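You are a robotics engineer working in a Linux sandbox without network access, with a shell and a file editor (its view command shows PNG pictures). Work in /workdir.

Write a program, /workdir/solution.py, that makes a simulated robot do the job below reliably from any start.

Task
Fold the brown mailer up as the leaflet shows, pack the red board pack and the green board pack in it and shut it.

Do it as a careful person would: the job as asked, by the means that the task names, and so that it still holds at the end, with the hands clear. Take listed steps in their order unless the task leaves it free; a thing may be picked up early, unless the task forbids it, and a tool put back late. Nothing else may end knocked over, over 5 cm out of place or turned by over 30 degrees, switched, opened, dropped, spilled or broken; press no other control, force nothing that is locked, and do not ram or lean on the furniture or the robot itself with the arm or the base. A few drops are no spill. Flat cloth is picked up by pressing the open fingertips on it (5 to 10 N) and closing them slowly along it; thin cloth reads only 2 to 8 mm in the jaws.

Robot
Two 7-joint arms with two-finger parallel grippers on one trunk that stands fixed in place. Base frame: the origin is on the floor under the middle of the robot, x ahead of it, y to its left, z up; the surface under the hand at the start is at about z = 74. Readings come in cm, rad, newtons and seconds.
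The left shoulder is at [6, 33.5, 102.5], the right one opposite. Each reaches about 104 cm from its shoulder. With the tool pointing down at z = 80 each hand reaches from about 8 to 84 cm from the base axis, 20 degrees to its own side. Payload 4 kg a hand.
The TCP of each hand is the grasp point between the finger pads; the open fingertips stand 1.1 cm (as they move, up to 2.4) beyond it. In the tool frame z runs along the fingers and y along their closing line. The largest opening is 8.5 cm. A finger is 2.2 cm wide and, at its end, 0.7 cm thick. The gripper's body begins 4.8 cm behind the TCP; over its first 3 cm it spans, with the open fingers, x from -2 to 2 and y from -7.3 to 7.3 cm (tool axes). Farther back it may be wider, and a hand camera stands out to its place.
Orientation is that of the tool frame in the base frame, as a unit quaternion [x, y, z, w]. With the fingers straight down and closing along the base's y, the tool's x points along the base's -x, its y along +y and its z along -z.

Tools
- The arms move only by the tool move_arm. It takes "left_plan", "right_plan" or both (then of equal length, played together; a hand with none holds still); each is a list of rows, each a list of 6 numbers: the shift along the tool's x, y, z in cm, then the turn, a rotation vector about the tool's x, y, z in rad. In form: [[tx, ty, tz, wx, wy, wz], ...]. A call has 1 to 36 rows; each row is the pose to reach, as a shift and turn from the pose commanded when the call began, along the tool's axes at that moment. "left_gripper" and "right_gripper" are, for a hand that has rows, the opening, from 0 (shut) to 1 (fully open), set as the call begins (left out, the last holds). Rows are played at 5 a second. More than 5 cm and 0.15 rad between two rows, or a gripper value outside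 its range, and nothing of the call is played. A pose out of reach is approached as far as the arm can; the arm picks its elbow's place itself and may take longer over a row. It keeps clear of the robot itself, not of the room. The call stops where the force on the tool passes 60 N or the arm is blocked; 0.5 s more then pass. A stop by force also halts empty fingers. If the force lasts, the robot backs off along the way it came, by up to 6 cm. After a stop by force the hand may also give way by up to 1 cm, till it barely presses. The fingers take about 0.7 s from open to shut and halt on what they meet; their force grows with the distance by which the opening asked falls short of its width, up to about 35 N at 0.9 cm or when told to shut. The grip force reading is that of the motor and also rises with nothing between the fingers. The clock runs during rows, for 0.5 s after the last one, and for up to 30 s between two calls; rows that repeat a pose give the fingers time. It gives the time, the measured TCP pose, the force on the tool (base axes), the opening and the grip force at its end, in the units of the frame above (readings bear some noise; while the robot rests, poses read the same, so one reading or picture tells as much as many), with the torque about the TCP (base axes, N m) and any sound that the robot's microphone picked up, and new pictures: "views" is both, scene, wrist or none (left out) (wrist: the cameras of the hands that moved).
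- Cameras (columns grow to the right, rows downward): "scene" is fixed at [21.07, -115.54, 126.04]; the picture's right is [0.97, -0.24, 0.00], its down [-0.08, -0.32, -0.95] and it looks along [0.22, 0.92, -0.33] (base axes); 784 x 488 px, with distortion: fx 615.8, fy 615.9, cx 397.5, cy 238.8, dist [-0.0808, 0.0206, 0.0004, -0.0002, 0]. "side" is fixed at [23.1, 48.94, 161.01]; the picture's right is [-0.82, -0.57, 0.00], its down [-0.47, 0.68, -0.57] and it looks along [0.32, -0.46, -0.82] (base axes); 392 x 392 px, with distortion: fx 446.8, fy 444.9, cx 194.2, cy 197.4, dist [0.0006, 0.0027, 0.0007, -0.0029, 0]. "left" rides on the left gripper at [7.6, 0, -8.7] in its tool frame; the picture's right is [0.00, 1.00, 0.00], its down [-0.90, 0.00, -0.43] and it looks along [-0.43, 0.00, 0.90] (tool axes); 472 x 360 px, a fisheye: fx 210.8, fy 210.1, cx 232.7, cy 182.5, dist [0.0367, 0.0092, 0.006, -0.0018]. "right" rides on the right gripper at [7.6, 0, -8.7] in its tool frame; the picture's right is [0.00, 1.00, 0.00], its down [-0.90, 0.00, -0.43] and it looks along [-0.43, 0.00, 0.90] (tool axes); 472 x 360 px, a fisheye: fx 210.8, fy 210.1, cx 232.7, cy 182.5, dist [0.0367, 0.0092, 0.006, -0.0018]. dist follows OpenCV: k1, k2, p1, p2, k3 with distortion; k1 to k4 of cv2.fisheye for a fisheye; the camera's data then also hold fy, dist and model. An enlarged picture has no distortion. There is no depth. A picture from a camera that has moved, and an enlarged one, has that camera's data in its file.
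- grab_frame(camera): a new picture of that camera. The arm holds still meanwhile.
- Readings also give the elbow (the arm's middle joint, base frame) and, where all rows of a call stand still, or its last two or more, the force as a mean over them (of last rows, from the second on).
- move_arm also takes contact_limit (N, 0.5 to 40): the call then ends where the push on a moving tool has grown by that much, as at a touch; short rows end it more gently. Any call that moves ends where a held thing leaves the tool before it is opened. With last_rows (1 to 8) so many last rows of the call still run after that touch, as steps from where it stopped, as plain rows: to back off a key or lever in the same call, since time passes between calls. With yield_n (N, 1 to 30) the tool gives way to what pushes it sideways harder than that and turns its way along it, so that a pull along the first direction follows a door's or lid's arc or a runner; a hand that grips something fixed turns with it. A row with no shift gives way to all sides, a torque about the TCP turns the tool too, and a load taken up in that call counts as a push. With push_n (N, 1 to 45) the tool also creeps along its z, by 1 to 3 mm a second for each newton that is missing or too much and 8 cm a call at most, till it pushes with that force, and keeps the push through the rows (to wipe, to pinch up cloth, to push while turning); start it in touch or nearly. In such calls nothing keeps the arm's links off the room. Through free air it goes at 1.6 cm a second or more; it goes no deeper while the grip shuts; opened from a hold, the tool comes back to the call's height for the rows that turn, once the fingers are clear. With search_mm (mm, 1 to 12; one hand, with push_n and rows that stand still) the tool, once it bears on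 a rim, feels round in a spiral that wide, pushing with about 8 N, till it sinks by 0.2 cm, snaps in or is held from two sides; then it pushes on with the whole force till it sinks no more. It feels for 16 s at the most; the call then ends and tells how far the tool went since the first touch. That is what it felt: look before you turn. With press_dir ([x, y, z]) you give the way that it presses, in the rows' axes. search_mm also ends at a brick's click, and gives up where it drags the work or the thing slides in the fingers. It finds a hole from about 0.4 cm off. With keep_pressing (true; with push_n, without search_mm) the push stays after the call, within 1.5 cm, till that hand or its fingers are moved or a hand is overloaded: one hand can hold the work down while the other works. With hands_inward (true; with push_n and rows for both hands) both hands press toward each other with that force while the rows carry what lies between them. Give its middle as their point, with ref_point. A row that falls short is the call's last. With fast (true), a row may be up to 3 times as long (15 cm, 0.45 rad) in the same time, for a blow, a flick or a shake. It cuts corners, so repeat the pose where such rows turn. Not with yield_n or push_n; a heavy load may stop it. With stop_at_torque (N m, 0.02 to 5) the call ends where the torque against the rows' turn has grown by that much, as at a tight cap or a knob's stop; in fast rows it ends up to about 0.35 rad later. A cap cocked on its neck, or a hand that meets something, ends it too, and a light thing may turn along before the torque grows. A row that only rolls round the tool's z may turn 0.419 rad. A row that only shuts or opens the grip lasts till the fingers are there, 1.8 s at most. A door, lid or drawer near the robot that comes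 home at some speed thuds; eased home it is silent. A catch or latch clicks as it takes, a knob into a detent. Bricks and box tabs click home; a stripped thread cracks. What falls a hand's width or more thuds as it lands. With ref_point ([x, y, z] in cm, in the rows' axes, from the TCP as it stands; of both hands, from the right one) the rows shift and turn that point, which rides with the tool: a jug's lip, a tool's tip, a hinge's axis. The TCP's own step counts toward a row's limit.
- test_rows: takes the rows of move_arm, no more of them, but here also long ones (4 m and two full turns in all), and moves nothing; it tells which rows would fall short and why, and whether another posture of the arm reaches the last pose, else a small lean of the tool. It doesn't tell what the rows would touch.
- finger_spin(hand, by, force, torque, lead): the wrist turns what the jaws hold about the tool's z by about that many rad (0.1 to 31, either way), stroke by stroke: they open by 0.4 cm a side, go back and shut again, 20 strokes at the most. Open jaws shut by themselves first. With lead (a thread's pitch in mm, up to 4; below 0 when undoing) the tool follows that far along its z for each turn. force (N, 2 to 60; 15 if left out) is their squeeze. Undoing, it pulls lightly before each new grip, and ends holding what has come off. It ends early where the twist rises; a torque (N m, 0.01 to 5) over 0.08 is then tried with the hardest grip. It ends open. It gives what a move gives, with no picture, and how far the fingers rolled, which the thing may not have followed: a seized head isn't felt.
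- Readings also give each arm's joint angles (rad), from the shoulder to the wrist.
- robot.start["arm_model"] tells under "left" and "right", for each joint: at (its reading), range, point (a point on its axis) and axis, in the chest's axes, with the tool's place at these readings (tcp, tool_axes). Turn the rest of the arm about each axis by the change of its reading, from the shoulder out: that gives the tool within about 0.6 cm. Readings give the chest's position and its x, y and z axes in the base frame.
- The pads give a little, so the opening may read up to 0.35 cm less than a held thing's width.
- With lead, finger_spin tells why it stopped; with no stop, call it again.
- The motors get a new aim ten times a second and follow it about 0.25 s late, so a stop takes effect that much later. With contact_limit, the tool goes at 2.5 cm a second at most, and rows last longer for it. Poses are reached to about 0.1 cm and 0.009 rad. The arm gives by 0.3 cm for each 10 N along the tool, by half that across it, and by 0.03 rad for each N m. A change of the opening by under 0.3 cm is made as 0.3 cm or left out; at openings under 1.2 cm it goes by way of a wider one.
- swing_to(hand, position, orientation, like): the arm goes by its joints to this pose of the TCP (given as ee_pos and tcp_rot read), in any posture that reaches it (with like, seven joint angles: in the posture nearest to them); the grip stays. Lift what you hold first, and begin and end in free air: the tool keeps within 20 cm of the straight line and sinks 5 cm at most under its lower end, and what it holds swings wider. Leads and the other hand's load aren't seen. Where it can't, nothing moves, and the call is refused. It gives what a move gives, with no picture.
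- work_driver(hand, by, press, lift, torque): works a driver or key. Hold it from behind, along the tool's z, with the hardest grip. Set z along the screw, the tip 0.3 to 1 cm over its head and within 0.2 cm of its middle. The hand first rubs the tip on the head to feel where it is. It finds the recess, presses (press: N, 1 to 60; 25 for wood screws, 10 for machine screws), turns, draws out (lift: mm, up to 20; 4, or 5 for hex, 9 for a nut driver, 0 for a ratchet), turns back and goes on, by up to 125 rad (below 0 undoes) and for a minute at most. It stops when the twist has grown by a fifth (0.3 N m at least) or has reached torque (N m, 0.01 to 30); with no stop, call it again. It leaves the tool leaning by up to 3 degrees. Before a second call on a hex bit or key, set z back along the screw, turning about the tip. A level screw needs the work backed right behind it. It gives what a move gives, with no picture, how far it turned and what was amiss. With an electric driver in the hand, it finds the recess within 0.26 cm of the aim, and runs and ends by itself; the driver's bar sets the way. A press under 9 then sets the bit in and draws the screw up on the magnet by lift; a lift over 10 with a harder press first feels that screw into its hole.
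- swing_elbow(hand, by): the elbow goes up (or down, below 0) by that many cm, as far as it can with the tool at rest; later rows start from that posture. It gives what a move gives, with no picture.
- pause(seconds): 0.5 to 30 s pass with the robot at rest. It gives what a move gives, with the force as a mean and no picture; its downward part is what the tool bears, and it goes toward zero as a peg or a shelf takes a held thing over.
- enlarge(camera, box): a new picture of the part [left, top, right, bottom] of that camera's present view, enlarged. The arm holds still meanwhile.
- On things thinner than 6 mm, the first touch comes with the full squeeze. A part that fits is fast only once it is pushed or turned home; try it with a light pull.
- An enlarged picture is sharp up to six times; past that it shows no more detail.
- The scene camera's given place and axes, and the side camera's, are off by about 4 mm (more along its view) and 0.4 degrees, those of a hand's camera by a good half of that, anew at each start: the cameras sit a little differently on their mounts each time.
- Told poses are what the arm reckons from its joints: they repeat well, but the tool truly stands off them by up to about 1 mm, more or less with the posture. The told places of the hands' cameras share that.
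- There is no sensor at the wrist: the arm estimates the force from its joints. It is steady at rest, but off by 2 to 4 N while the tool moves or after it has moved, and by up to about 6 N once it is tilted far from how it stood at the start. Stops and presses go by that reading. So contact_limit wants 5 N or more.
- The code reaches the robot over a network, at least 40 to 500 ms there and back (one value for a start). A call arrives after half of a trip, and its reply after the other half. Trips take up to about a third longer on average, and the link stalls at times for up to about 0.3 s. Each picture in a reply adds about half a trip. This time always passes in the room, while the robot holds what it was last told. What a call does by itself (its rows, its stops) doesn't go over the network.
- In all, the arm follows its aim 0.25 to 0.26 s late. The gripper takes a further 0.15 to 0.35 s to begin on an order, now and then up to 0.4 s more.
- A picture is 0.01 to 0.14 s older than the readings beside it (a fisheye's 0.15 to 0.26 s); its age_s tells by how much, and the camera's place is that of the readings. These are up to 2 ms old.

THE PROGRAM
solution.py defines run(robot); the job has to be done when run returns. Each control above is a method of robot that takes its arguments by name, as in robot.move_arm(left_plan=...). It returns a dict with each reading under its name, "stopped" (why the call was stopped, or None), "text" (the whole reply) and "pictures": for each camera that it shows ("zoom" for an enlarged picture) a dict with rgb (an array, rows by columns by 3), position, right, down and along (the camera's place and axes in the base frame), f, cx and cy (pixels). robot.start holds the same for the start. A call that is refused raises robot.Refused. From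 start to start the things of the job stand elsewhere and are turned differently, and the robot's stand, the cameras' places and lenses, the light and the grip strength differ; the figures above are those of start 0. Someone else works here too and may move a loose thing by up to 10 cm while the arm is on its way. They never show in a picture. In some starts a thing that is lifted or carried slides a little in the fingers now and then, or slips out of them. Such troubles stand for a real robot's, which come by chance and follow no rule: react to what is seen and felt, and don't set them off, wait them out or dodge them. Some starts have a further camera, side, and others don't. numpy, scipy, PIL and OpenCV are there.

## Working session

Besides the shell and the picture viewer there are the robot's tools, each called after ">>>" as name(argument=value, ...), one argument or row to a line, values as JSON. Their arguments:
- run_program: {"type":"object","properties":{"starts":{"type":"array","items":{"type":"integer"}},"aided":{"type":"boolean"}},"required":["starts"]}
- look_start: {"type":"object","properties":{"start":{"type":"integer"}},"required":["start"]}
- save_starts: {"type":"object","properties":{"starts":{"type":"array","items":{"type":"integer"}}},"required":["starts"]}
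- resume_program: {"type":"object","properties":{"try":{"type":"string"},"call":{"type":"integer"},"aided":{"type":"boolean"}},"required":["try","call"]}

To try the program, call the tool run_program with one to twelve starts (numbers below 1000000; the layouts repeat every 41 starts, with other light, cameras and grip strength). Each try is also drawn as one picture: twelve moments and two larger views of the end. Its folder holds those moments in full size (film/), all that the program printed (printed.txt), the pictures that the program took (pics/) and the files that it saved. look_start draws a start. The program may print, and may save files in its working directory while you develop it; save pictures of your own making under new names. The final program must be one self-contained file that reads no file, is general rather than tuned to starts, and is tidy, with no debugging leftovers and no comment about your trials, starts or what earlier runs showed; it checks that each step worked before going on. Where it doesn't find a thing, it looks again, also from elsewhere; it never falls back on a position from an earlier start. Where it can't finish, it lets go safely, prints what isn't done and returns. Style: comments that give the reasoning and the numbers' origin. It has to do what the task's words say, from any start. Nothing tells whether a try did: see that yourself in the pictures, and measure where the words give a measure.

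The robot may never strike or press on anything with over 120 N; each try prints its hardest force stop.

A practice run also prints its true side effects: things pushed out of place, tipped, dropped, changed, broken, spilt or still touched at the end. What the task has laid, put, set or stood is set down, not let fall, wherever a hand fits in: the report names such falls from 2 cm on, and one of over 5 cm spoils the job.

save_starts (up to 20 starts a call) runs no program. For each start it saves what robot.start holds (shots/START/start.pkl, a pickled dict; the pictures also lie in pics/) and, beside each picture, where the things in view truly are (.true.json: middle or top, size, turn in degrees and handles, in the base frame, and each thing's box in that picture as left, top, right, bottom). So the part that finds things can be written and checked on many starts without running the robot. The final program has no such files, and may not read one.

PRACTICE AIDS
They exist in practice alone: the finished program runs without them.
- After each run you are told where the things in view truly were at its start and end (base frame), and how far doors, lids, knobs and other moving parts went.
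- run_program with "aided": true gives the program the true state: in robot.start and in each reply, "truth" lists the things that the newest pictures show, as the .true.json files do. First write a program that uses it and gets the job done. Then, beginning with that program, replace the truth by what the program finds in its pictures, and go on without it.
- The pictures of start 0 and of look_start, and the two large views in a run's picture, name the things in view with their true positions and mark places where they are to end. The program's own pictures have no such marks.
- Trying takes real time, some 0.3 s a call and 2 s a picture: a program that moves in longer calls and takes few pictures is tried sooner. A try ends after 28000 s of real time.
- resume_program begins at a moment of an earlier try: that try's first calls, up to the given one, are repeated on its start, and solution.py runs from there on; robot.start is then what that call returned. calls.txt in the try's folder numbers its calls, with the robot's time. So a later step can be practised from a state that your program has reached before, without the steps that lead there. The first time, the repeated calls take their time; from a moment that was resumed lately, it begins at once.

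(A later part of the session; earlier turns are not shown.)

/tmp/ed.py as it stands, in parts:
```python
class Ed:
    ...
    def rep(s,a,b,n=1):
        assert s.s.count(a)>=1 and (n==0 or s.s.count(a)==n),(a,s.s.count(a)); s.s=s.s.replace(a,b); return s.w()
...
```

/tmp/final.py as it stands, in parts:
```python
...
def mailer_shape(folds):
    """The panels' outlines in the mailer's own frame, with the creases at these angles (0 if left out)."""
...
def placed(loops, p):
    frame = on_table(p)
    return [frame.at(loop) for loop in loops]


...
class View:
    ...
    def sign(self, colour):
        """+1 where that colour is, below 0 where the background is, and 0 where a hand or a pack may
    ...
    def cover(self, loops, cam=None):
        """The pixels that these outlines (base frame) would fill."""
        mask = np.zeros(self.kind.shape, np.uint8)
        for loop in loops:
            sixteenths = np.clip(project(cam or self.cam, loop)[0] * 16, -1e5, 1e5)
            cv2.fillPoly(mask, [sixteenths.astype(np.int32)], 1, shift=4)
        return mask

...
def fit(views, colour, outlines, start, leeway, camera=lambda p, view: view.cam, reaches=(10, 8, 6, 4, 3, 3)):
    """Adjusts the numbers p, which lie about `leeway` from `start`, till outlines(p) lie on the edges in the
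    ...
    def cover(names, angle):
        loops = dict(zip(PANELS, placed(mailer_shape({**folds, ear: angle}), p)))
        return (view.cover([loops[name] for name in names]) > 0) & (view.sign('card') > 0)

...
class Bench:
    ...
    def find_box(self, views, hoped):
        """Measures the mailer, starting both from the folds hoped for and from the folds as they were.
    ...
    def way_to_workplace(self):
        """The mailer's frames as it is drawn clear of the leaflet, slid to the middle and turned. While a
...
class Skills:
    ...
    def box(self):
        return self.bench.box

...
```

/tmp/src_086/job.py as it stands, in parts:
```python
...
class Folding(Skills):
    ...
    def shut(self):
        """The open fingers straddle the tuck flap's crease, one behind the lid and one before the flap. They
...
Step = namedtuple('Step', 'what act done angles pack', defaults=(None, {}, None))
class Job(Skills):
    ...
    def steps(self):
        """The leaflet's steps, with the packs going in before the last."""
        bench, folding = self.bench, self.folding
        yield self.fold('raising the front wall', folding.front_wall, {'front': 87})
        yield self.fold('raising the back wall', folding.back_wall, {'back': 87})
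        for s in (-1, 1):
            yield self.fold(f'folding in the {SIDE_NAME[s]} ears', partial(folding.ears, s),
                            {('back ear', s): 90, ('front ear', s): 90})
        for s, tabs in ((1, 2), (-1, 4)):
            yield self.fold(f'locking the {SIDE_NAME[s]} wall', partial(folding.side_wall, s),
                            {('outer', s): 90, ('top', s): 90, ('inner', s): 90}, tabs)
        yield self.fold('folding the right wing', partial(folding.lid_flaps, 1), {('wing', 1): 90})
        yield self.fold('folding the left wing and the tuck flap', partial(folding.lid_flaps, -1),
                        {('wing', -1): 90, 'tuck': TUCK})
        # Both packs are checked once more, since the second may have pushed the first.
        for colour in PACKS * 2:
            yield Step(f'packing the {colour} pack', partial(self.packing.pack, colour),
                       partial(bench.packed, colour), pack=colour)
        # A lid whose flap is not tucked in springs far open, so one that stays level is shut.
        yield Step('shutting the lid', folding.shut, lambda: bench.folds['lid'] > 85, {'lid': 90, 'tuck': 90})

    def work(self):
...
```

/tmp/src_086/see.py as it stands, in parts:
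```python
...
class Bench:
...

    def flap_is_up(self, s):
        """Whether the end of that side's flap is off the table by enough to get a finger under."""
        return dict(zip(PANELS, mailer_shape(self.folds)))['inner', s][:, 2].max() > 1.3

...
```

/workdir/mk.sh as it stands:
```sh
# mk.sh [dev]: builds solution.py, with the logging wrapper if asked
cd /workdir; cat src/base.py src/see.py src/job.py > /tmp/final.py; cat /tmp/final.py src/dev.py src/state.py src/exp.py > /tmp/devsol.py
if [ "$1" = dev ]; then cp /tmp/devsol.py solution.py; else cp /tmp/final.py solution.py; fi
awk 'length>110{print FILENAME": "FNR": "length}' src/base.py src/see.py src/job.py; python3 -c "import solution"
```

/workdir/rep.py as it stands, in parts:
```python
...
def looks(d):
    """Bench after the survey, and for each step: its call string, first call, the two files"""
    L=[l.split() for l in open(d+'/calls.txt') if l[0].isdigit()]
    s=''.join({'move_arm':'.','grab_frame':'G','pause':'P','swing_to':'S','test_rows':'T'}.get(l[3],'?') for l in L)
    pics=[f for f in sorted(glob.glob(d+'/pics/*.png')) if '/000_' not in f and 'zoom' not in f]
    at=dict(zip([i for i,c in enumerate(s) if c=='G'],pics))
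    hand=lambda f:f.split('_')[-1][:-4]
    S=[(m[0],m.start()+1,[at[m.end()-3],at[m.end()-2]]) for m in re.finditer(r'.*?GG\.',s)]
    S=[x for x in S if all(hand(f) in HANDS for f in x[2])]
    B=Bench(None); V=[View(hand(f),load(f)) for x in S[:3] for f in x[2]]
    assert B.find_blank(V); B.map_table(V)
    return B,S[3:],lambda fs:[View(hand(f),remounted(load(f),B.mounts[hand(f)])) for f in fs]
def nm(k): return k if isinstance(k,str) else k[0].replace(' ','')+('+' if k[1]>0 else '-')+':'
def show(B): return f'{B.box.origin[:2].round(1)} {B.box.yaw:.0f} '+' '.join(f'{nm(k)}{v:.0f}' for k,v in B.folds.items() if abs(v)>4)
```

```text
truly, at the start (base frame, cm): brown mailer middle [60.1, -7.0, 74.1], turned 160.0 degrees; red board pack middle [61.8, 28.8, 75.0], turned -81.0 degrees; brown mailer inside top [59.9, -7.4, 74.2], turned 160.0 degrees; green board pack middle [74.7, -31.1, 75.0], turned -132.0 degrees; brown mailer right front ear middle [52.3, 4.0, 74.1], turned to -0.0 degrees (shut 90.0, open 0.0); brown mailer front wall middle [62.7, 0.4, 74.1], turned to 0.0 degrees (shut 90.0, open 0.0); brown mailer right wall top middle [47.1, -2.4, 74.1], turned to 0.0 degrees (shut 90.0, open 0.0); brown mailer right inner wall middle [44.7, -1.5, 74.1], turned to 0.0 degrees (shut 90.0, open 0.0); brown mailer right outer wall middle [49.5, -3.2, 74.1], turned to -0.0 degrees (shut 90.0, open 0.0); brown mailer tuck flap middle [52.2, -29.0, 74.1], turned to -0.0 degrees (shut 90.0, open 0.0); brown mailer right lid wing middle [45.5, -18.9, 74.1], turned to 0.0 degrees (shut 90.0, open 0.0); brown mailer lid middle [54.7, -21.9, 74.1], turned to -0.0 degrees (shut 90.0, open 0.0); brown mailer back wall middle [57.4, -14.5, 74.1], turned to -0.0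 degrees (shut 90.0, open 0.0); brown mailer right back ear middle [47.1, -10.7, 74.1], turned to 0.0 degrees (shut 90.0, open 0.0); brown mailer left lid wing middle [63.8, -25.4, 74.1], turned to 0.0 degrees (shut 90.0, open 0.0); brown mailer left front ear middle [73.0, -3.4, 74.1], turned to -0.0 degrees (shut 90.0, open 0.0)
truly, at the end (base frame, cm): brown mailer middle [54.5, -1.2, 74.1], turned 88.0 degrees; red board pack middle [54.9, 2.0, 75.2], turned -92.0 degrees; brown mailer inside top [54.1, -1.2, 74.2], turned 88.0 degrees; green board pack middle [54.7, -4.6, 75.2], turned 89.0 degrees; brown mailer left wall top middle [54.3, -9.8, 78.8], turned to 90.8 degrees (shut 90.0, open 0.0); brown mailer left outer wall middle [54.3, -10.0, 76.5], turned to 89.4 degrees (shut 90.0, open 0.0); brown mailer left back ear middle [51.2, -9.7, 76.2], turned to 89.5 degrees (shut 90.0, open 0.0); brown mailer right wall top middle [54.8, 7.4, 78.8], turned to 90.6 degrees (shut 90.0, open 0.0); brown mailer left lid wing middle [54.5, -9.2, 76.9], turned to 88.6 degrees (shut 90.0, open 0.0); brown mailer left inner wall middle [54.3, -9.6, 76.5], turned to 89.0 degrees (shut 90.0, open 0.0); brown mailer left front ear middle [57.5, -9.9, 76.3], turned to 89.5 degrees (shut 90.0, open 0.0); brown mailer right back ear middle [51.6, 7.5, 76.2], turned to 89.5 degrees (shut 90.0, open 0.0); brown mailer right outer wall middle [54.8, 7.6, 76.5], turned to 89.5 degrees (shut 90.0, open 0.0); brown mailer right lid wing middle [54.9, 6.9, 76.9], turned to 87.3 degrees (shut 90.0, open 0.0); brown mailer right inner wall middle [54.8, 7.2, 76.5], turned to 89.8 degrees (shut 90.0, open 0.0); brown mailer right front ear middle [58.0, 7.3, 76.3], turned to 89.5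 degrees (shut 90.0, open 0.0)
truly, parts that move: brown mailer right front ear turns from 90 (shut) to 0 (open) degrees: -0 at the start, -27.7 to 155.6 on the way, 89.5 at the end; brown mailer front wall turns from 90 (shut) to 0 (open) degrees: 0 at the start, 0 to 149.6 on the way, 89.4 at the end; brown mailer right wall top turns from 90 (shut) to 0 (open) degrees: 0 at the start, 0 to 132.5 on the way, 90.6 at the end; brown mailer right inner wall turns from 90 (shut) to 0 (open) degrees: 0 at the start, -27.3 to 106.8 on the way, 89.8 at the end; brown mailer right outer wall turns from 90 (shut) to 0 (open) degrees: -0 at the start, -0 to 90.5 on the way, 89.5 at the end; brown mailer tuck flap turns from 90 (shut) to 0 (open) degrees: -0 at the start, -5.7 to 109.4 on the way, 88.3 at the end; brown mailer right lid wing turns from 90 (shut) to 0 (open) degrees: 0 at the start, -0.6 to 149.5 on the way, 87.3 at the end; brown mailer lid turns from 90 (shut) to 0 (open) degrees: -0 at the start, -15.5 to 91.2 on the way, 91.2 at the end
The mailer is folded, holds both packs and is shut.

start 12318: the program ran to its end; ended at 733 s after 356 calls; force stops 0; side effects: none; picture: runs/086_start12318/film.png
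truly, at the start (base frame, cm): brown mailer middle [48.7, -4.4, 74.1], turned 59.0 degrees; red board pack middle [44.8, 27.5, 75.0], turned -95.0 degrees; brown mailer inside top [48.4, -4.2, 74.2], turned 59.0 degrees; green board pack middle [53.4, -22.8, 75.0], turned 98.0 degrees; brown mailer left front ear middle [49.8, -17.9, 74.1], turned to -0.0 degrees (shut 90.0, open 0.0); brown mailer left inner wall middle [40.4, -18.4, 74.1], turned to 0.0 degrees (shut 90.0, open 0.0); brown mailer left wall top middle [41.7, -16.3, 74.1], turned to 0.0 degrees (shut 90.0, open 0.0); brown mailer left outer wall middle [43.0, -14.0, 74.1], turned to -0.0 degrees (shut 90.0, open 0.0); brown mailer right lid wing middle [39.9, 12.1, 74.1], turned to 0.0 degrees (shut 90.0, open 0.0); brown mailer right back ear middle [47.7, 9.0, 74.1], turned to 0.0 degrees (shut 90.0, open 0.0); brown mailer left back ear middle [36.4, -9.9, 74.1], turned to 0.0 degrees (shut 90.0, open 0.0); brown mailer front wall middle [55.5, -8.5, 74.1], turned to 0.0 degrees (shut 90.0, open 0.0); brown mailer lid middle [35.2, 3.7, 74.1], turned to -0.0 degrees (shut 90.0, open 0.0); brown mailer right wall top middle [55.8, 7.4, 74.1], turned to 0.0 degrees (shut 90.0, open 0.0); brown mailer right inner wall middle [57.1, 9.6, 74.1], turned to 0.0 degrees (shut 90.0, open 0.0); brown mailer right outer wall middle [54.5, 5.2, 74.1], turned to -0.0 degrees (shut 90.0, open 0.0)
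truly, at the end (base frame, cm): brown mailer middle [47.5, -0.9, 74.1], turned 89.0 degrees; red board pack middle [47.8, 2.7, 75.2], turned -90.0 degrees; brown mailer inside top [47.1, -0.9, 74.2], turned 89.0 degrees; green board pack middle [47.9, -4.1, 75.2], turned 89.0 degrees; brown mailer left wall top middle [47.4, -9.5, 78.8], turned to 91.3 degrees (shut 90.0, open 0.0); brown mailer right wall top middle [47.6, 7.7, 78.8], turned to 91.2 degrees (shut 90.0, open 0.0); brown mailer left outer wall middle [47.4, -9.8, 76.5], turned to 89.4 degrees (shut 90.0, open 0.0); brown mailer left front ear middle [50.6, -9.6, 76.3], turned to 89.5 degrees (shut 90.0, open 0.0); brown mailer left lid wing middle [47.6, -9.0, 76.9], turned to 87.9 degrees (shut 90.0, open 0.0); brown mailer left inner wall middle [47.4, -9.3, 76.5], turned to 88.6 degrees (shut 90.0, open 0.0); brown mailer left back ear middle [44.3, -9.5, 76.2], turned to 89.5 degrees (shut 90.0, open 0.0); brown mailer right outer wall middle [47.6, 7.9, 76.5], turned to 89.5 degrees (shut 90.0, open 0.0); brown mailer right front ear middle [50.8, 7.7, 76.3], turned to 89.5 degrees (shut 90.0, open 0.0); brown mailer right lid wing middle [47.8, 7.2, 76.9], turned to 87.3 degrees (shut 90.0, open 0.0); brown mailer right inner wall middle [47.6, 7.5, 76.5], turned to 89.2 degrees (shut 90.0, open 0.0); brown mailer right back ear middle [44.5, 7.7, 76.2], turned to 89.5 degrees (shut 90.0, open 0.0)
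truly, parts that move: brown mailer left front ear turns from 90 (shut) to 0 (open) degrees: -0 at the start, -27.7 to 155.5 on the way, 89.5 at the end; brown mailer left inner wall turns from 90 (shut) to 0 (open) degrees: 0 at the start, -30.8 to 95.7 on the way, 88.6 at the end; brown mailer left wall top turns from 90 (shut) to 0 (open) degrees: 0 at the start, 0 to 133.6 on the way, 91.3 at the end; brown mailer left outer wall turns from 90 (shut) to 0 (open) degrees: -0 at the start, -0.1 to 90.5 on the way, 89.4 at the end; brown mailer right lid wing turns from 90 (shut) to 0 (open) degrees: 0 at the start, 0 to 152.3 on the way, 87.3 at the end; brown mailer right back ear turns from 90 (shut) to 0 (open) degrees: 0 at the start, -20.5 to 153 on the way, 89.5 at the end; brown mailer left back ear turns from 90 (shut) to 0 (open) degrees: 0 at the start, -20.5 to 153.2 on the way, 89.5 at the end; brown mailer front wall turns from 90 (shut) to 0 (open) degrees: 0 at the start, 0 to 149.4 on the way, 89.5 at the end
The mailer is folded, holds both packs and is shut.

start 12319: the program ran to its end; ended at 715 s after 351 calls; force stops 0; side effects: none; picture: runs/086_start12319/film.png
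truly, at the start (base frame, cm): brown mailer middle [61.5, 2.2, 74.1], turned 102.0 degrees; red board pack middle [64.9, 30.1, 75.0], turned -136.0 degrees; brown mailer inside top [61.2, 2.1, 74.2], turned 102.0 degrees; green board pack middle [54.9, -31.6, 75.0], turned -113.0 degrees; brown mailer right inner wall middle [58.2, 18.2, 74.1], turned to 0.0 degrees (shut 90.0, open 0.0); brown mailer right wall top middle [58.8, 15.7, 74.1], turned to 0.0 degrees (shut 90.0, open 0.0); brown mailer right outer wall middle [59.3, 13.2, 74.1], turned to -0.0 degrees (shut 90.0, open 0.0); brown mailer right back ear middle [51.7, 11.4, 74.1], turned to 0.0 degrees (shut 90.0, open 0.0); brown mailer right front ear middle [67.0, 14.6, 74.1], turned to -0.0 degrees (shut 90.0, open 0.0); brown mailer right lid wing middle [43.9, 8.5, 74.1], turned to 0.0 degrees (shut 90.0, open 0.0); brown mailer back wall middle [53.8, 0.6, 74.1], turned to -0.0 degrees (shut 90.0, open 0.0); brown mailer left lid wing middle [47.8, -10.6, 74.1], turned to 0.0 degrees (shut 90.0, open 0.0); brown mailer front wall middle [69.3, 3.8, 74.1], turned to 0.0 degrees (shut 90.0, open 0.0); brown mailer lid middle [46.1, -1.0, 74.1], turned to -0.0 degrees (shut 90.0, open 0.0); brown mailer tuck flap middle [38.7, -2.5, 74.1], turned to -0.0 degrees (shut 90.0, open 0.0); brown mailer left back ear middle [56.1, -10.2, 74.1], turned to 0.0 degrees (shut 90.0, open 0.0)
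truly, at the end (base frame, cm): brown mailer middle [50.6, -0.9, 74.1], turned 89.0 degrees; red board pack middle [51.0, 2.7, 75.2], turned -90.0 degrees; brown mailer inside top [50.2, -0.9, 74.2], turned 89.0 degrees; green board pack middle [50.7, -4.0, 75.2], turned -91.0 degrees; brown mailer left wall top middle [50.4, -9.5, 78.8], turned to 91.7 degrees (shut 90.0, open 0.0); brown mailer right wall top middle [50.8, 7.8, 78.8], turned to 91.9 degrees (shut 90.0, open 0.0); brown mailer left outer wall middle [50.4, -9.7, 76.5], turned to 89.4 degrees (shut 90.0, open 0.0); brown mailer left lid wing middle [50.6, -8.9, 76.9], turned to 89.4 degrees (shut 90.0, open 0.0); brown mailer left inner wall middle [50.4, -9.2, 76.5], turned to 87.9 degrees (shut 90.0, open 0.0); brown mailer left front ear middle [53.6, -9.5, 76.3], turned to 89.5 degrees (shut 90.0, open 0.0); brown mailer left back ear middle [47.3, -9.4, 76.2], turned to 89.5 degrees (shut 90.0, open 0.0); brown mailer right outer wall middle [50.8, 8.0, 76.5], turned to 89.5 degrees (shut 90.0, open 0.0); brown mailer right lid wing middle [50.9, 7.2, 76.9], turned to 87.5 degrees (shut 90.0, open 0.0); brown mailer right inner wall middle [50.8, 7.5, 76.5], turned to 88.4 degrees (shut 90.0, open 0.0); brown mailer right back ear middle [47.6, 7.8, 76.2], turned to 89.5 degrees (shut 90.0, open 0.0); brown mailer right front ear middle [54.0, 7.7, 76.3], turned to 89.5 degrees (shut 90.0, open 0.0)
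truly, parts that move: brown mailer right inner wall turns from 90 (shut) to 0 (open) degrees: 0 at the start, -31.2 to 105.9 on the way, 88.4 at the end; brown mailer right wall top turns from 90 (shut) to 0 (open) degrees: 0 at the start, 0 to 136 on the way, 91.9 at the end; brown mailer right outer wall turns from 90 (shut) to 0 (open) degrees: -0 at the start, -0.2 to 90.5 on the way, 89.5 at the end; brown mailer right back ear turns from 90 (shut) to 0 (open) degrees: 0 at the start, -21.6 to 151.6 on the way, 89.5 at the end; brown mailer right front ear turns from 90 (shut) to 0 (open) degrees: -0 at the start, -27.2 to 155.9 on the way, 89.5 at the end; brown mailer right lid wing turns from 90 (shut) to 0 (open) degrees: 0 at the start, 0 to 154.9 on the way, 87.5 at the end; brown mailer back wall turns from 90 (shut) to 0 (open) degrees: -0 at the start, -0.1 to 149.8 on the way, 91 at the end; brown mailer left lid wing turns from 90 (shut) to 0 (open) degrees: 0 at the start, -0.1 to 157.5 on the way, 89.4 at the end
The mailer is folded, holds both packs and is shut.

start 12320: the program ran to its end; ended at 844 s after 372 calls; force stops 0; side effects: none; picture: runs/086_start12320/film.png
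truly, at the start (base frame, cm): brown mailer middle [68.6, 2.7, 74.1], turned 77.0 degrees; red board pack middle [62.7, 22.3, 75.0], turned 9.0 degrees; brown mailer inside top [68.2, 2.8, 74.2], turned 77.0 degrees; green board pack middle [52.0, -11.9, 75.0], turned -89.0 degrees; brown mailer left lid wing middle [50.8, -3.0, 74.1], turned to 0.0 degrees (shut 90.0, open 0.0); brown mailer tuck flap middle [45.9, 8.1, 74.1], turned to -0.0 degrees (shut 90.0, open 0.0); brown mailer right lid wing middle [55.2, 15.9, 74.1], turned to 0.0 degrees (shut 90.0, open 0.0); brown mailer left back ear middle [58.5, -6.2, 74.1], turned to 0.0 degrees (shut 90.0, open 0.0); brown mailer lid middle [53.2, 6.4, 74.1], turned to -0.0 degrees (shut 90.0, open 0.0); brown mailer left inner wall middle [64.9, -13.1, 74.1], turned to 0.0 degrees (shut 90.0, open 0.0); brown mailer left wall top middle [65.5, -10.7, 74.1], turned to 0.0 degrees (shut 90.0, open 0.0); brown mailer left outer wall middle [66.1, -8.2, 74.1], turned to -0.0 degrees (shut 90.0, open 0.0); brown mailer right back ear middle [63.5, 15.3, 74.1], turned to 0.0 degrees (shut 90.0, open 0.0); brown mailer back wall middle [60.9, 4.6, 74.1], turned to -0.0 degrees (shut 90.0, open 0.0); brown mailer left front ear middle [73.7, -9.8, 74.1], turned to -0.0 degrees (shut 90.0, open 0.0)
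truly, at the end (base frame, cm): brown mailer middle [50.9, 0.8, 74.1], turned 91.0 degrees; red board pack middle [51.2, 4.4, 75.2], turned 92.0 degrees; brown mailer inside top [50.5, 0.8, 74.2], turned 91.0 degrees; green board pack middle [51.4, -2.5, 75.2], turned -89.0 degrees; brown mailer right wall top middle [50.8, 9.4, 78.8], turned to 90.6 degrees (shut 90.0, open 0.0); brown mailer left wall top middle [51.1, -7.9, 78.8], turned to 90.4 degrees (shut 90.0, open 0.0); brown mailer right outer wall middle [50.8, 9.6, 76.5], turned to 89.5 degrees (shut 90.0, open 0.0); brown mailer right lid wing middle [50.9, 8.8, 76.9], turned to 87.6 degrees (shut 90.0, open 0.0); brown mailer right inner wall middle [50.8, 9.1, 76.5], turned to 89.5 degrees (shut 90.0, open 0.0); brown mailer right back ear middle [47.6, 9.3, 76.2], turned to 89.5 degrees (shut 90.0, open 0.0); brown mailer right front ear middle [54.0, 9.4, 76.3], turned to 89.5 degrees (shut 90.0, open 0.0); brown mailer left outer wall middle [51.1, -8.1, 76.5], turned to 89.4 degrees (shut 90.0, open 0.0); brown mailer left lid wing middle [51.3, -7.3, 76.9], turned to 88.3 degrees (shut 90.0, open 0.0); brown mailer left inner wall middle [51.1, -7.6, 76.5], turned to 89.1 degrees (shut 90.0, open 0.0); brown mailer left back ear middle [48.0, -7.9, 76.2], turned to 89.5 degrees (shut 90.0, open 0.0); brown mailer left front ear middle [54.3, -7.8, 76.3], turned to 89.5 degrees (shut 90.0, open 0.0)
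truly, parts that move: brown mailer left lid wing turns from 90 (shut) to 0 (open) degrees: 0 at the start, 0 to 154.5 on the way, 88.3 at the end; brown mailer tuck flap turns from 90 (shut) to 0 (open) degrees: -0 at the start, -5.9 to 109.7 on the way, 88.3 at the end; brown mailer right lid wing turns from 90 (shut) to 0 (open) degrees: 0 at the start, -0.5 to 152 on the way, 87.6 at the end; brown mailer left back ear turns from 90 (shut) to 0 (open) degrees: 0 at the start, -25.2 to 153 on the way, 89.5 at the end; brown mailer lid turns from 90 (shut) to 0 (open) degrees: -0 at the start, -18.7 to 91.2 on the way, 91.2 at the end; brown mailer left inner wall turns from 90 (shut) to 0 (open) degrees: 0 at the start, -30.3 to 106.6 on the way, 89.1 at the end; brown mailer left wall top turns from 90 (shut) to 0 (open) degrees: 0 at the start, 0 to 133.3 on the way, 90.4 at the end; brown mailer left outer wall turns from 90 (shut) to 0 (open) degrees: -0 at the start, -0.2 to 90.5 on the way, 89.4 at the end
The mailer is folded, holds both packs and is shut.
```

```bash
cd /workdir; ./steps 86; ./both 86
```

```text
12300: 8 3 4 17 16 29 34 23 | 18 19 12 27 28 35 34 24 33 17 17 17 = 12
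12305: 8 3 4 33 | 19 19 22 28 34 41 24 32 17 17 17 = 11
12309: 8 3 4 17 31 | 18 19 22 28 34 42 24 33 17 17 17 = 11
12310: 8 3 4 17 16 32 | 18 19 22 28 34 41 24 33 17 17 17 = 11
12311: 8 3 4 17 16 31 33 23 | 18 19 28 28 34 34 24 32 17 17 17 = 11
12315: 8 3 4 17 3 29 | 19 19 28 22 40 34 26 32 17 17 17 17 = 12
12316: 8 3 4 17 16 31 23 | 18 19 28 22 42 35 24 32 17 17 17 = 11
12317: 8 3 4 17 3 29 15 | 17 19 22 28 34 41 24 33 17 19 17 = 11
12318: 8 3 4 17 3 16 3 32 | 19 19 22 28 34 41 24 32 17 17 17 = 11
12319: 8 3 4 17 3 30 | 18 19 22 28 34 41 24 32 17 17 17 17 = 12
12320: 8 3 4 17 3 16 3 30 | 18 19 28 22 41 36 24 32 17 17 17 17 = 12
12326: 8 3 4 17 16 29 23 | 18 19 22 28 34 40 25 32 17 17 17 17 = 12
```

View /workdir/pics/both86.png

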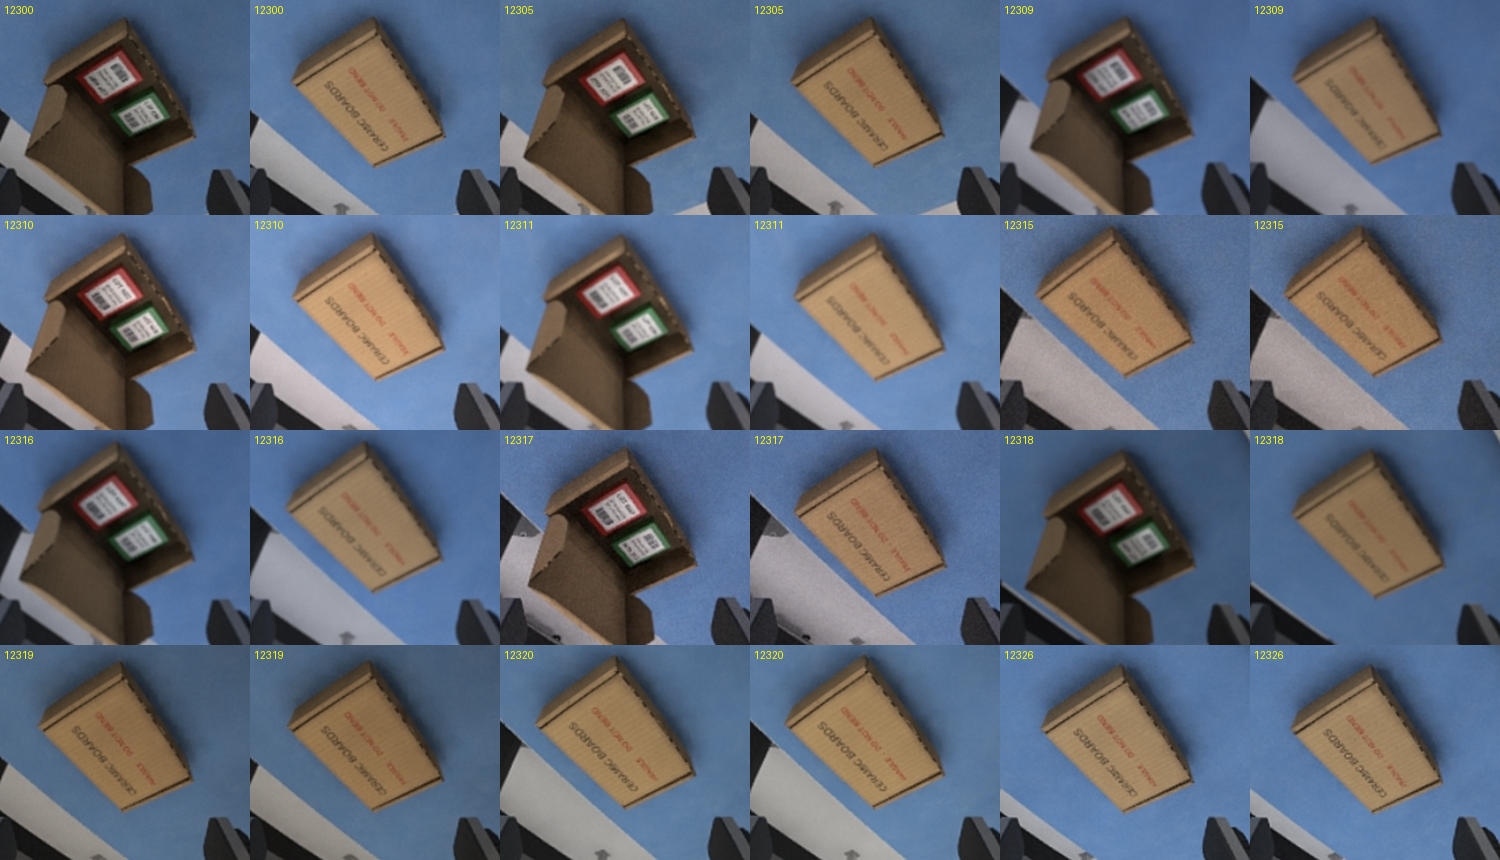

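```bash
cd /workdir && cat > /tmp/a6.py <<'E'
import sys; sys.path.insert(0,'/workdir')
from rep import *
import final
_m=final.match_mailer; ON=[]
def mm(v,s,f):
    r=_m(v,s,f)
    if ON: print('   ',round(r[0],2),r[1].origin.round(1),round(r[1].yaw),' '.join(f'{nm(k)}{v:.0f}' for k,v in r[2].items() if abs(v)>4))
    return r
final.match_mailer=mm
E=lambda s:{('back ear',s):90,('front ear',s):90}
W=lambda s:{('outer',s):90,('top',s):90,('inner',s):90}
HOP=[{'front':87},{'back':87},E(-1),E(1),W(1),W(-1),{('wing',1):90},{('wing',-1):90,'tuck':48},{},{},{'lid':90,'tuck':90},{'lid':90,'tuck':90}]
for d in sys.argv[1:]:
    B,S,V=looks(d); B.box=B.way_to_workplace()[-1]; ON.clear(); print(d)
    k=[i for i,x in enumerate(S) if 'P' in x[0]][0]
    for j,(h,x) in enumerate(zip(HOP,S[k:])):
        if j==10: ON.append(1)
        ok=B.find_box(V(x[2]),h)
        if j>8: print(j,x[0],ok,show(B))
E
python3 /tmp/a6.py runs/086_start123{15,19,20,26,05}; ./seq runs/086_start12300 | sed -n 10,16p
```

```text
runs/086_start12315
9 .G.G..........GG. True [50.5  0.9] 452 front90 back91 tuck45 backear+:92 frontear+:100 outer+:95 top+:90 inner+:90 wing+:92 backear-:92 frontear-:100 outer-:96 top-:90 inner-:90 wing-:94
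    0.97 [50.5  0.9 74. ] 452 front90 back94 lid83 tuck91 outer+:94 top+:90 inner+:90 wing+:92 outer-:95 top-:90 inner-:90 wing-:94
    0.97 [50.5  0.9 74. ] 452 front89 back94 lid88 tuck89 outer+:95 top+:90 inner+:90 wing+:92 outer-:95 top-:90 inner-:90 wing-:94
10 ...G..........GG. True [50.5  0.9] 452 front90 back94 lid83 tuck91 backear+:92 frontear+:100 outer+:94 top+:90 inner+:90 wing+:92 backear-:92 frontear-:100 outer-:95 top-:90 inner-:90 wing-:94
    0.97 [50.6  0.9 74. ] 452 front89 back93 lid88 tuck89 outer+:94 top+:90 inner+:90 wing+:92 outer-:94 top-:90 inner-:90 wing-:94
    0.97 [50.6  0.9 74. ] 452 front89 back94 lid83 tuck91 outer+:94 top+:90 inner+:90 wing+:92 outer-:94 top-:90 inner-:90 wing-:94
11 ...G..........GG. True [50.6  0.9] 452 front89 back93 lid88 tuck89 backear+:92 frontear+:100 outer+:94 top+:90 inner+:90 wing+:92 backear-:92 frontear-:100 outer-:94 top-:90 inner-:90 wing-:94
runs/086_start12319
9 .G.G..........GG. True [50.5 -0.8] 89 front91 back90 tuck44 backear+:92 frontear+:100 outer+:95 top+:90 inner+:90 wing+:95 backear-:92 frontear-:100 outer-:96 top-:90 inner-:90 wing-:96
    0.97 [50.6 -0.8 74. ] 89 front90 back93 lid84 tuck91 outer+:94 top+:90 inner+:90 wing+:95 outer-:95 top-:90 inner-:90 wing-:96
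    0.97 [50.6 -0.8 74. ] 89 front90 back93 lid83 tuck91 outer+:94 top+:90 inner+:90 wing+:95 outer-:95 top-:90 inner-:90 wing-:96
10 ...G..........GG. True [50.6 -0.8] 89 front90 back93 lid84 tuck91 backear+:92 frontear+:100 outer+:94 top+:90 inner+:90 wing+:95 backear-:92 frontear-:100 outer-:95 top-:90 inner-:90 wing-:96
    0.98 [50.6 -0.8 74. ] 89 front89 back94 lid89 tuck88 outer+:94 top+:90 inner+:90 wing+:95 outer-:95 top-:90 inner-:90 wing-:96
    0.97 [50.6 -0.8 74. ] 89 front89 back94 lid83 tuck91 outer+:94 top+:90 inner+:90 wing+:95 outer-:95 top-:90 inner-:90 wing-:96
11 ...G..........GG. True [50.6 -0.8] 89 front89 back94 lid89 tuck88 backear+:92 frontear+:100 outer+:94 top+:90 inner+:90 wing+:95 backear-:92 frontear-:100 outer-:95 top-:90 inner-:90 wing-:96
runs/086_start12320
9 .G.G..........GG. True [50.9  0.8] 91 front90 back91 tuck54 backear+:92 frontear+:100 outer+:95 top+:90 inner+:90 wing+:89 backear-:88 frontear-:100 outer-:96 top-:90 inner-:90 wing-:90
    0.99 [50.9  0.8 74. ] 91 front89 back93 lid84 tuck90 outer+:94 top+:90 inner+:90 wing+:89 outer-:95 top-:90 inner-:90 wing-:90
    0.98 [50.9  0.8 74. ] 91 front89 back93 lid89 tuck88 outer+:94 top+:90 inner+:90 wing+:89 outer-:95 top-:90 inner-:90 wing-:90
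10 ...G..........GG. True [50.9  0.8] 91 front89 back93 lid84 tuck90 backear+:92 frontear+:100 outer+:94 top+:90 inner+:90 wing+:89 backear-:88 frontear-:100 outer-:95 top-:90 inner-:90 wing-:90
    0.97 [50.9  0.8 74. ] 91 front89 back94 lid89 tuck88 outer+:94 top+:90 inner+:90 wing+:89 outer-:95 top-:90 inner-:90 wing-:90
    0.98 [50.9  0.8 74. ] 91 front89 back94 lid83 tuck90 outer+:94 top+:90 inner+:90 wing+:89 outer-:95 top-:90 inner-:90 wing-:90
11 ...G..........GG. True [50.9  0.8] 91 front89 back94 lid89 tuck88 backear+:92 frontear+:100 outer+:94 top+:90 inner+:90 wing+:89 backear-:88 frontear-:100 outer-:95 top-:90 inner-:90 wing-:90
runs/086_start12326
9 .G.G..........GG. True [50.9 -0.8] 88 front89 back91 tuck44 backear+:92 frontear+:100 outer+:95 top+:90 inner+:90 wing+:94 backear-:92 frontear-:100 outer-:95 top-:90 inner-:90 wing-:91
    0.97 [51.  -0.8 74. ] 88 front89 back93 lid84 tuck90 outer+:93 top+:90 inner+:90 wing+:94 outer-:94 top-:90 inner-:90 wing-:91
    0.98 [51.  -0.8 74. ] 88 front89 back92 lid29 outer+:93 top+:90 inner+:90 outer-:94 top-:90 inner-:90
10 ...G..........GG. True [51.  -0.8] 88 front89 back93 lid84 tuck90 backear+:92 frontear+:100 outer+:93 top+:90 inner+:90 wing+:94 backear-:92 frontear-:100 outer-:94 top-:90 inner-:90 wing-:91
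    0.99 [50.9 -0.8 74. ] 88 front89 back93 lid88 tuck88 outer+:93 top+:90 inner+:90 wing+:94 outer-:95 top-:90 inner-:90 wing-:91
    0.99 [50.9 -0.8 74. ] 88 front89 back93 lid83 tuck91 outer+:93 top+:90 inner+:90 wing+:94 outer-:94 top-:90 inner-:90 wing-:91
11 ...G..........GG. True [50.9 -0.8] 88 front89 back93 lid88 tuck88 backear+:92 frontear+:100 outer+:93 top+:90 inner+:90 wing+:94 backear-:92 frontear-:100 outer-:95 top-:90 inner-:90 wing-:91
runs/086_start12305
9 .G.G..........GG. True [50.9 -1.2] 89 front90 back91 tuck44 backear+:92 frontear+:100 outer+:93 top+:90 inner+:90 wing+:91 backear-:88 frontear-:100 outer-:94 top-:90 inner-:90 wing-:92
    0.98 [50.9 -1.2 74. ] 89 front89 back92 lid88 tuck88 outer+:92 top+:90 inner+:90 wing+:91 outer-:92 top-:90 inner-:90 wing-:92
    0.98 [50.9 -1.2 74. ] 89 front89 back92 lid30 outer+:92 top+:90 inner+:90 outer-:92 top-:90 inner-:90
10 ...G..........GG. True [50.9 -1.2] 89 front89 back92 lid88 tuck88 backear+:92 frontear+:100 outer+:92 top+:90 inner+:90 wing+:91 backear-:88 frontear-:100 outer-:92 top-:90 inner-:90 wing-:92
  135 273.1 ...G.......P...GG.
  153 311.1 ....G.....P.....GG.
  172 353.1 ...G.....GG.
  184 374.9 ............G...........GG.
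  211 446.1 ...G.........G...........GG.
  239 514.8 ...G........P...................GG.
  274 586.9 ...G........P..................GG.
```

```bash
cd /workdir && ./steps 80; cat > /tmp/a7.py <<'E'
import sys; sys.path.insert(0,'/workdir')
from rep import *
E=lambda s:{('back ear',s):90,('front ear',s):90}
def f(d):
    B,S,V=looks(d); B.box=B.way_to_workplace()[-1]
    k=[i for i,x in enumerate(S) if 'P' in x[0]][0]; P=sorted(glob.glob(d+'/pics/*.png')); out=[]
    for j,h in enumerate([{'front':87},{'back':87},E(-1)]):
        B.find_box(V(S[k+j][2]),h)
        if j and not(j==2 and len(S[k+2][0])<15):
            i=P.index(S[k+j][2][1]); s=2*j-3
            for fl,fo in ((P[i+1],{}),(P[i+2],{}),(P[i+2],{('back ear',s):90})):
                was=[*B.box.origin[:2],B.box.yaw]
                p,q=fit(V([fl]),'card',partial(placed,mailer_shape({**B.folds,**fo})),was,[1,1,3],reaches=(12,8,5,4))
                out.append(f'{q:.2f}/{np.linalg.norm((p-was)*[1,1,.25]):.1f}')
            out.append('|')
    return d[9:],*out
from multiprocessing import Pool
for r in Pool(2).imap(f,sys.argv[1:]): print(*r,flush=True)
E
python3 /tmp/a7.py runs/086_* runs/080_start8226
```

```text
29: 8 3 4 17 3 32 23 | 18 19 20 20 34 41 24 32 17 17 17 = 11
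4112: 8 3 4 17 3 32 23 16 3 | 18 19 20 20 41 35 25 32 17 17 17 = 11
8208: 8 3 4 17 3 34 23 | 18 19 20 20 34 40 24 32 18 17 17 = 11
8214: 8 3 4 17 3 16 3 31 | 18 19 20 20 41 34 24 32 17 17 17 = 11
8222: 8 3 4 17 30 | 19 19 20 20 42 34 24 32 17 17 17 = 11
8224: 8 3 4 17 35 23 | 18 19 20 20 34 41 24 32 17 17 17 = 11
8226: 8 3 4 17 16 29 23 | 18 19 20 20 12 17 12 20 12 20 12 31 23 12 31 23 42 10 10 10 10 16 32 17 17 17 = 26
8228: 8 3 4 17 3 16 3 29 | 18 19 20 20 35 41 25 32 17 17 17 = 11
8232: 8 3 4 17 16 3 35 23 | 18 19 20 20 34 40 24 32 17 17 17 = 11
8234: 8 3 4 17 3 16 29 23 | 18 19 20 20 40 34 24 32 12 17 17 17 = 12
8238: 8 3 4 17 34 | 18 19 20 20 40 34 24 32 17 17 17 = 11
8240: 8 3 4 16 28 | 18 19 20 20 34 41 24 32 17 17 17 = 11
start12300 0.61/1.0 0.90/0.1 0.91/0.1 |
start12305 0.53/0.8 0.54/0.8 0.54/0.8 | 0.85/0.3 0.82/0.3 0.82/0.3 |
start12309 0.54/0.1 0.54/0.2 0.54/0.2 | 0.70/0.4 0.70/0.4 0.70/0.4 |
start12310 0.49/0.3 0.53/0.3 0.53/0.3 | 0.66/0.1 0.69/0.4 0.69/0.4 |
start12311 0.46/0.8 0.44/0.2 0.44/0.2 | 0.69/0.4 0.69/0.4 0.69/0.4 |
start12315 0.58/0.2 0.56/0.2 0.56/0.2 | 0.68/0.2 0.65/0.2 0.65/0.2 |
start12316 0.57/0.2 0.59/0.2 0.59/0.2 | 0.62/0.4 0.61/0.4 0.61/0.4 |
start12317 0.49/0.4 0.45/0.4 0.45/0.4 | 0.84/0.1 0.86/0.2 0.86/0.2 |
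start12318 0.70/0.2 0.72/0.2 0.72/0.2 | 0.74/0.1 0.68/0.2 0.68/0.2 |
start12319 0.61/0.3 0.59/0.3 0.59/0.3 | 0.70/0.2 0.68/0.3 0.68/0.3 |
start12320 0.52/0.5 0.41/0.7 0.41/0.7 | 0.59/0.3 0.56/0.3 0.56/0.3 |
start12326 0.63/0.3 0.64/0.2 0.64/0.2 | 0.71/0.5 0.63/0.4 0.63/0.4 |
start8226 0.63/0.2 0.92/0.2 0.95/0.2 | 0.72/0.4 0.21/6.7 0.19/5.5 |
```

```bash
cd /workdir && cat > /tmp/a8.py <<'E'
import sys; sys.path.insert(0,'/workdir')
from rep import *
import pickle
E=lambda s:{('back ear',s):90,('front ear',s):90}
W=lambda s:{('outer',s):90,('top',s):90,('inner',s):90}
HOP=[{'front':87},{'back':87},E(-1),E(1),W(1),W(-1),{('wing',1):90},{('wing',-1):90,'tuck':48},{},{},{'lid':90,'tuck':90}]
def f(d):
    B,S,V=looks(d); B.box=B.way_to_workplace()[-1]
    k=[i for i,x in enumerate(S) if 'P' in x[0]][0]
    for j,(h,x) in enumerate(zip(HOP,[x for x in S[k:] if len(x[0])>13])):
        v=V(x[2])
        if j==10:
            pickle.dump((B.box.origin,B.box.yaw,dict(B.folds),[(w.hand,w.cam) for w in v]),open('/tmp/lid_%s.pkl'%d.split('start')[1],'wb'))
        ok=B.find_box(v,h)
    p=[*B.box.origin[:2],B.box.yaw]
    ov=[sum((w.cover(placed(mailer_shape({**B.folds,'back':91,'tuck':90,'lid':a}),p))*w.sign('card')).sum() for w in v) for a in (45,60,75,83,90)]
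    return d,round(B.folds['back']),round(B.folds['lid']),np.round(np.array(ov)-ov[-1])
from multiprocessing import Pool
for r in Pool(2).imap(f,sys.argv[1:]): print(*r,flush=True)
E
cp /tmp/solution_079.py /tmp/final.py; python3 /tmp/a8.py runs/086_start123{15,19,20,26,05,09} runs/079_start820{1,2,3,4}; ./mk.sh
```

```text
runs/086_start12315 94 83 [-1779. -1066.  -326.   -35.     0.]
runs/086_start12319 93 84 [-1768. -1058.  -326.   -34.     0.]
runs/086_start12320 93 84 [-1756. -1038.  -306.   -26.     0.]
runs/086_start12326 93 84 [-1718. -1018.  -302.   -35.     0.]
runs/086_start12305 92 88 [-1728. -1020.  -286.   -18.     0.]
runs/086_start12309 91 89 [-1694.  -996.  -268.   -12.     0.]
runs/079_start8201 91 89 [-1702.  -984.  -264.   -10.     0.]
runs/079_start8202 92 89 [-1714. -1016.  -292.   -21.     0.]
runs/079_start8203 92 89 [-1738. -1039.  -292.   -20.     0.]
runs/079_start8204 92 89 [-1730. -1014.  -294.   -24.     0.]
```

```bash
cd /workdir && PYTHONPATH=. python3 - <<'E'
from ed import Ed
Ed('job.py').rep('''        # A lid whose flap is not tucked in springs far open, so one that stays level is shut.
        yield Step('shutting the lid', folding.shut, lambda: bench.folds['lid'] > 85, {'lid': 90, 'tuck': 90})
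''','''        yield Step('shutting the lid', folding.shut, bench.lid_is_shut, {'lid': 90, 'tuck': 90})
''')
Ed('see.py').rep('''    def flap_is_up(self, s):
''','''    def lid_is_shut(self):
        """A lid whose flap is not tucked in springs far open, so one that stays level is shut. Its slope
        is seen to about 3 degrees, and twice that is allowed."""
        return self.folds['back'] + self.folds['lid'] > 174

    def flap_is_up(self, s):
''')
E
./mk.sh && cp solution.py /tmp/solution_087.py && rm -rf /tmp/src_087 && cp -r src /tmp/src_087 && wc -l solution.py
```

```text
1735 solution.py
```

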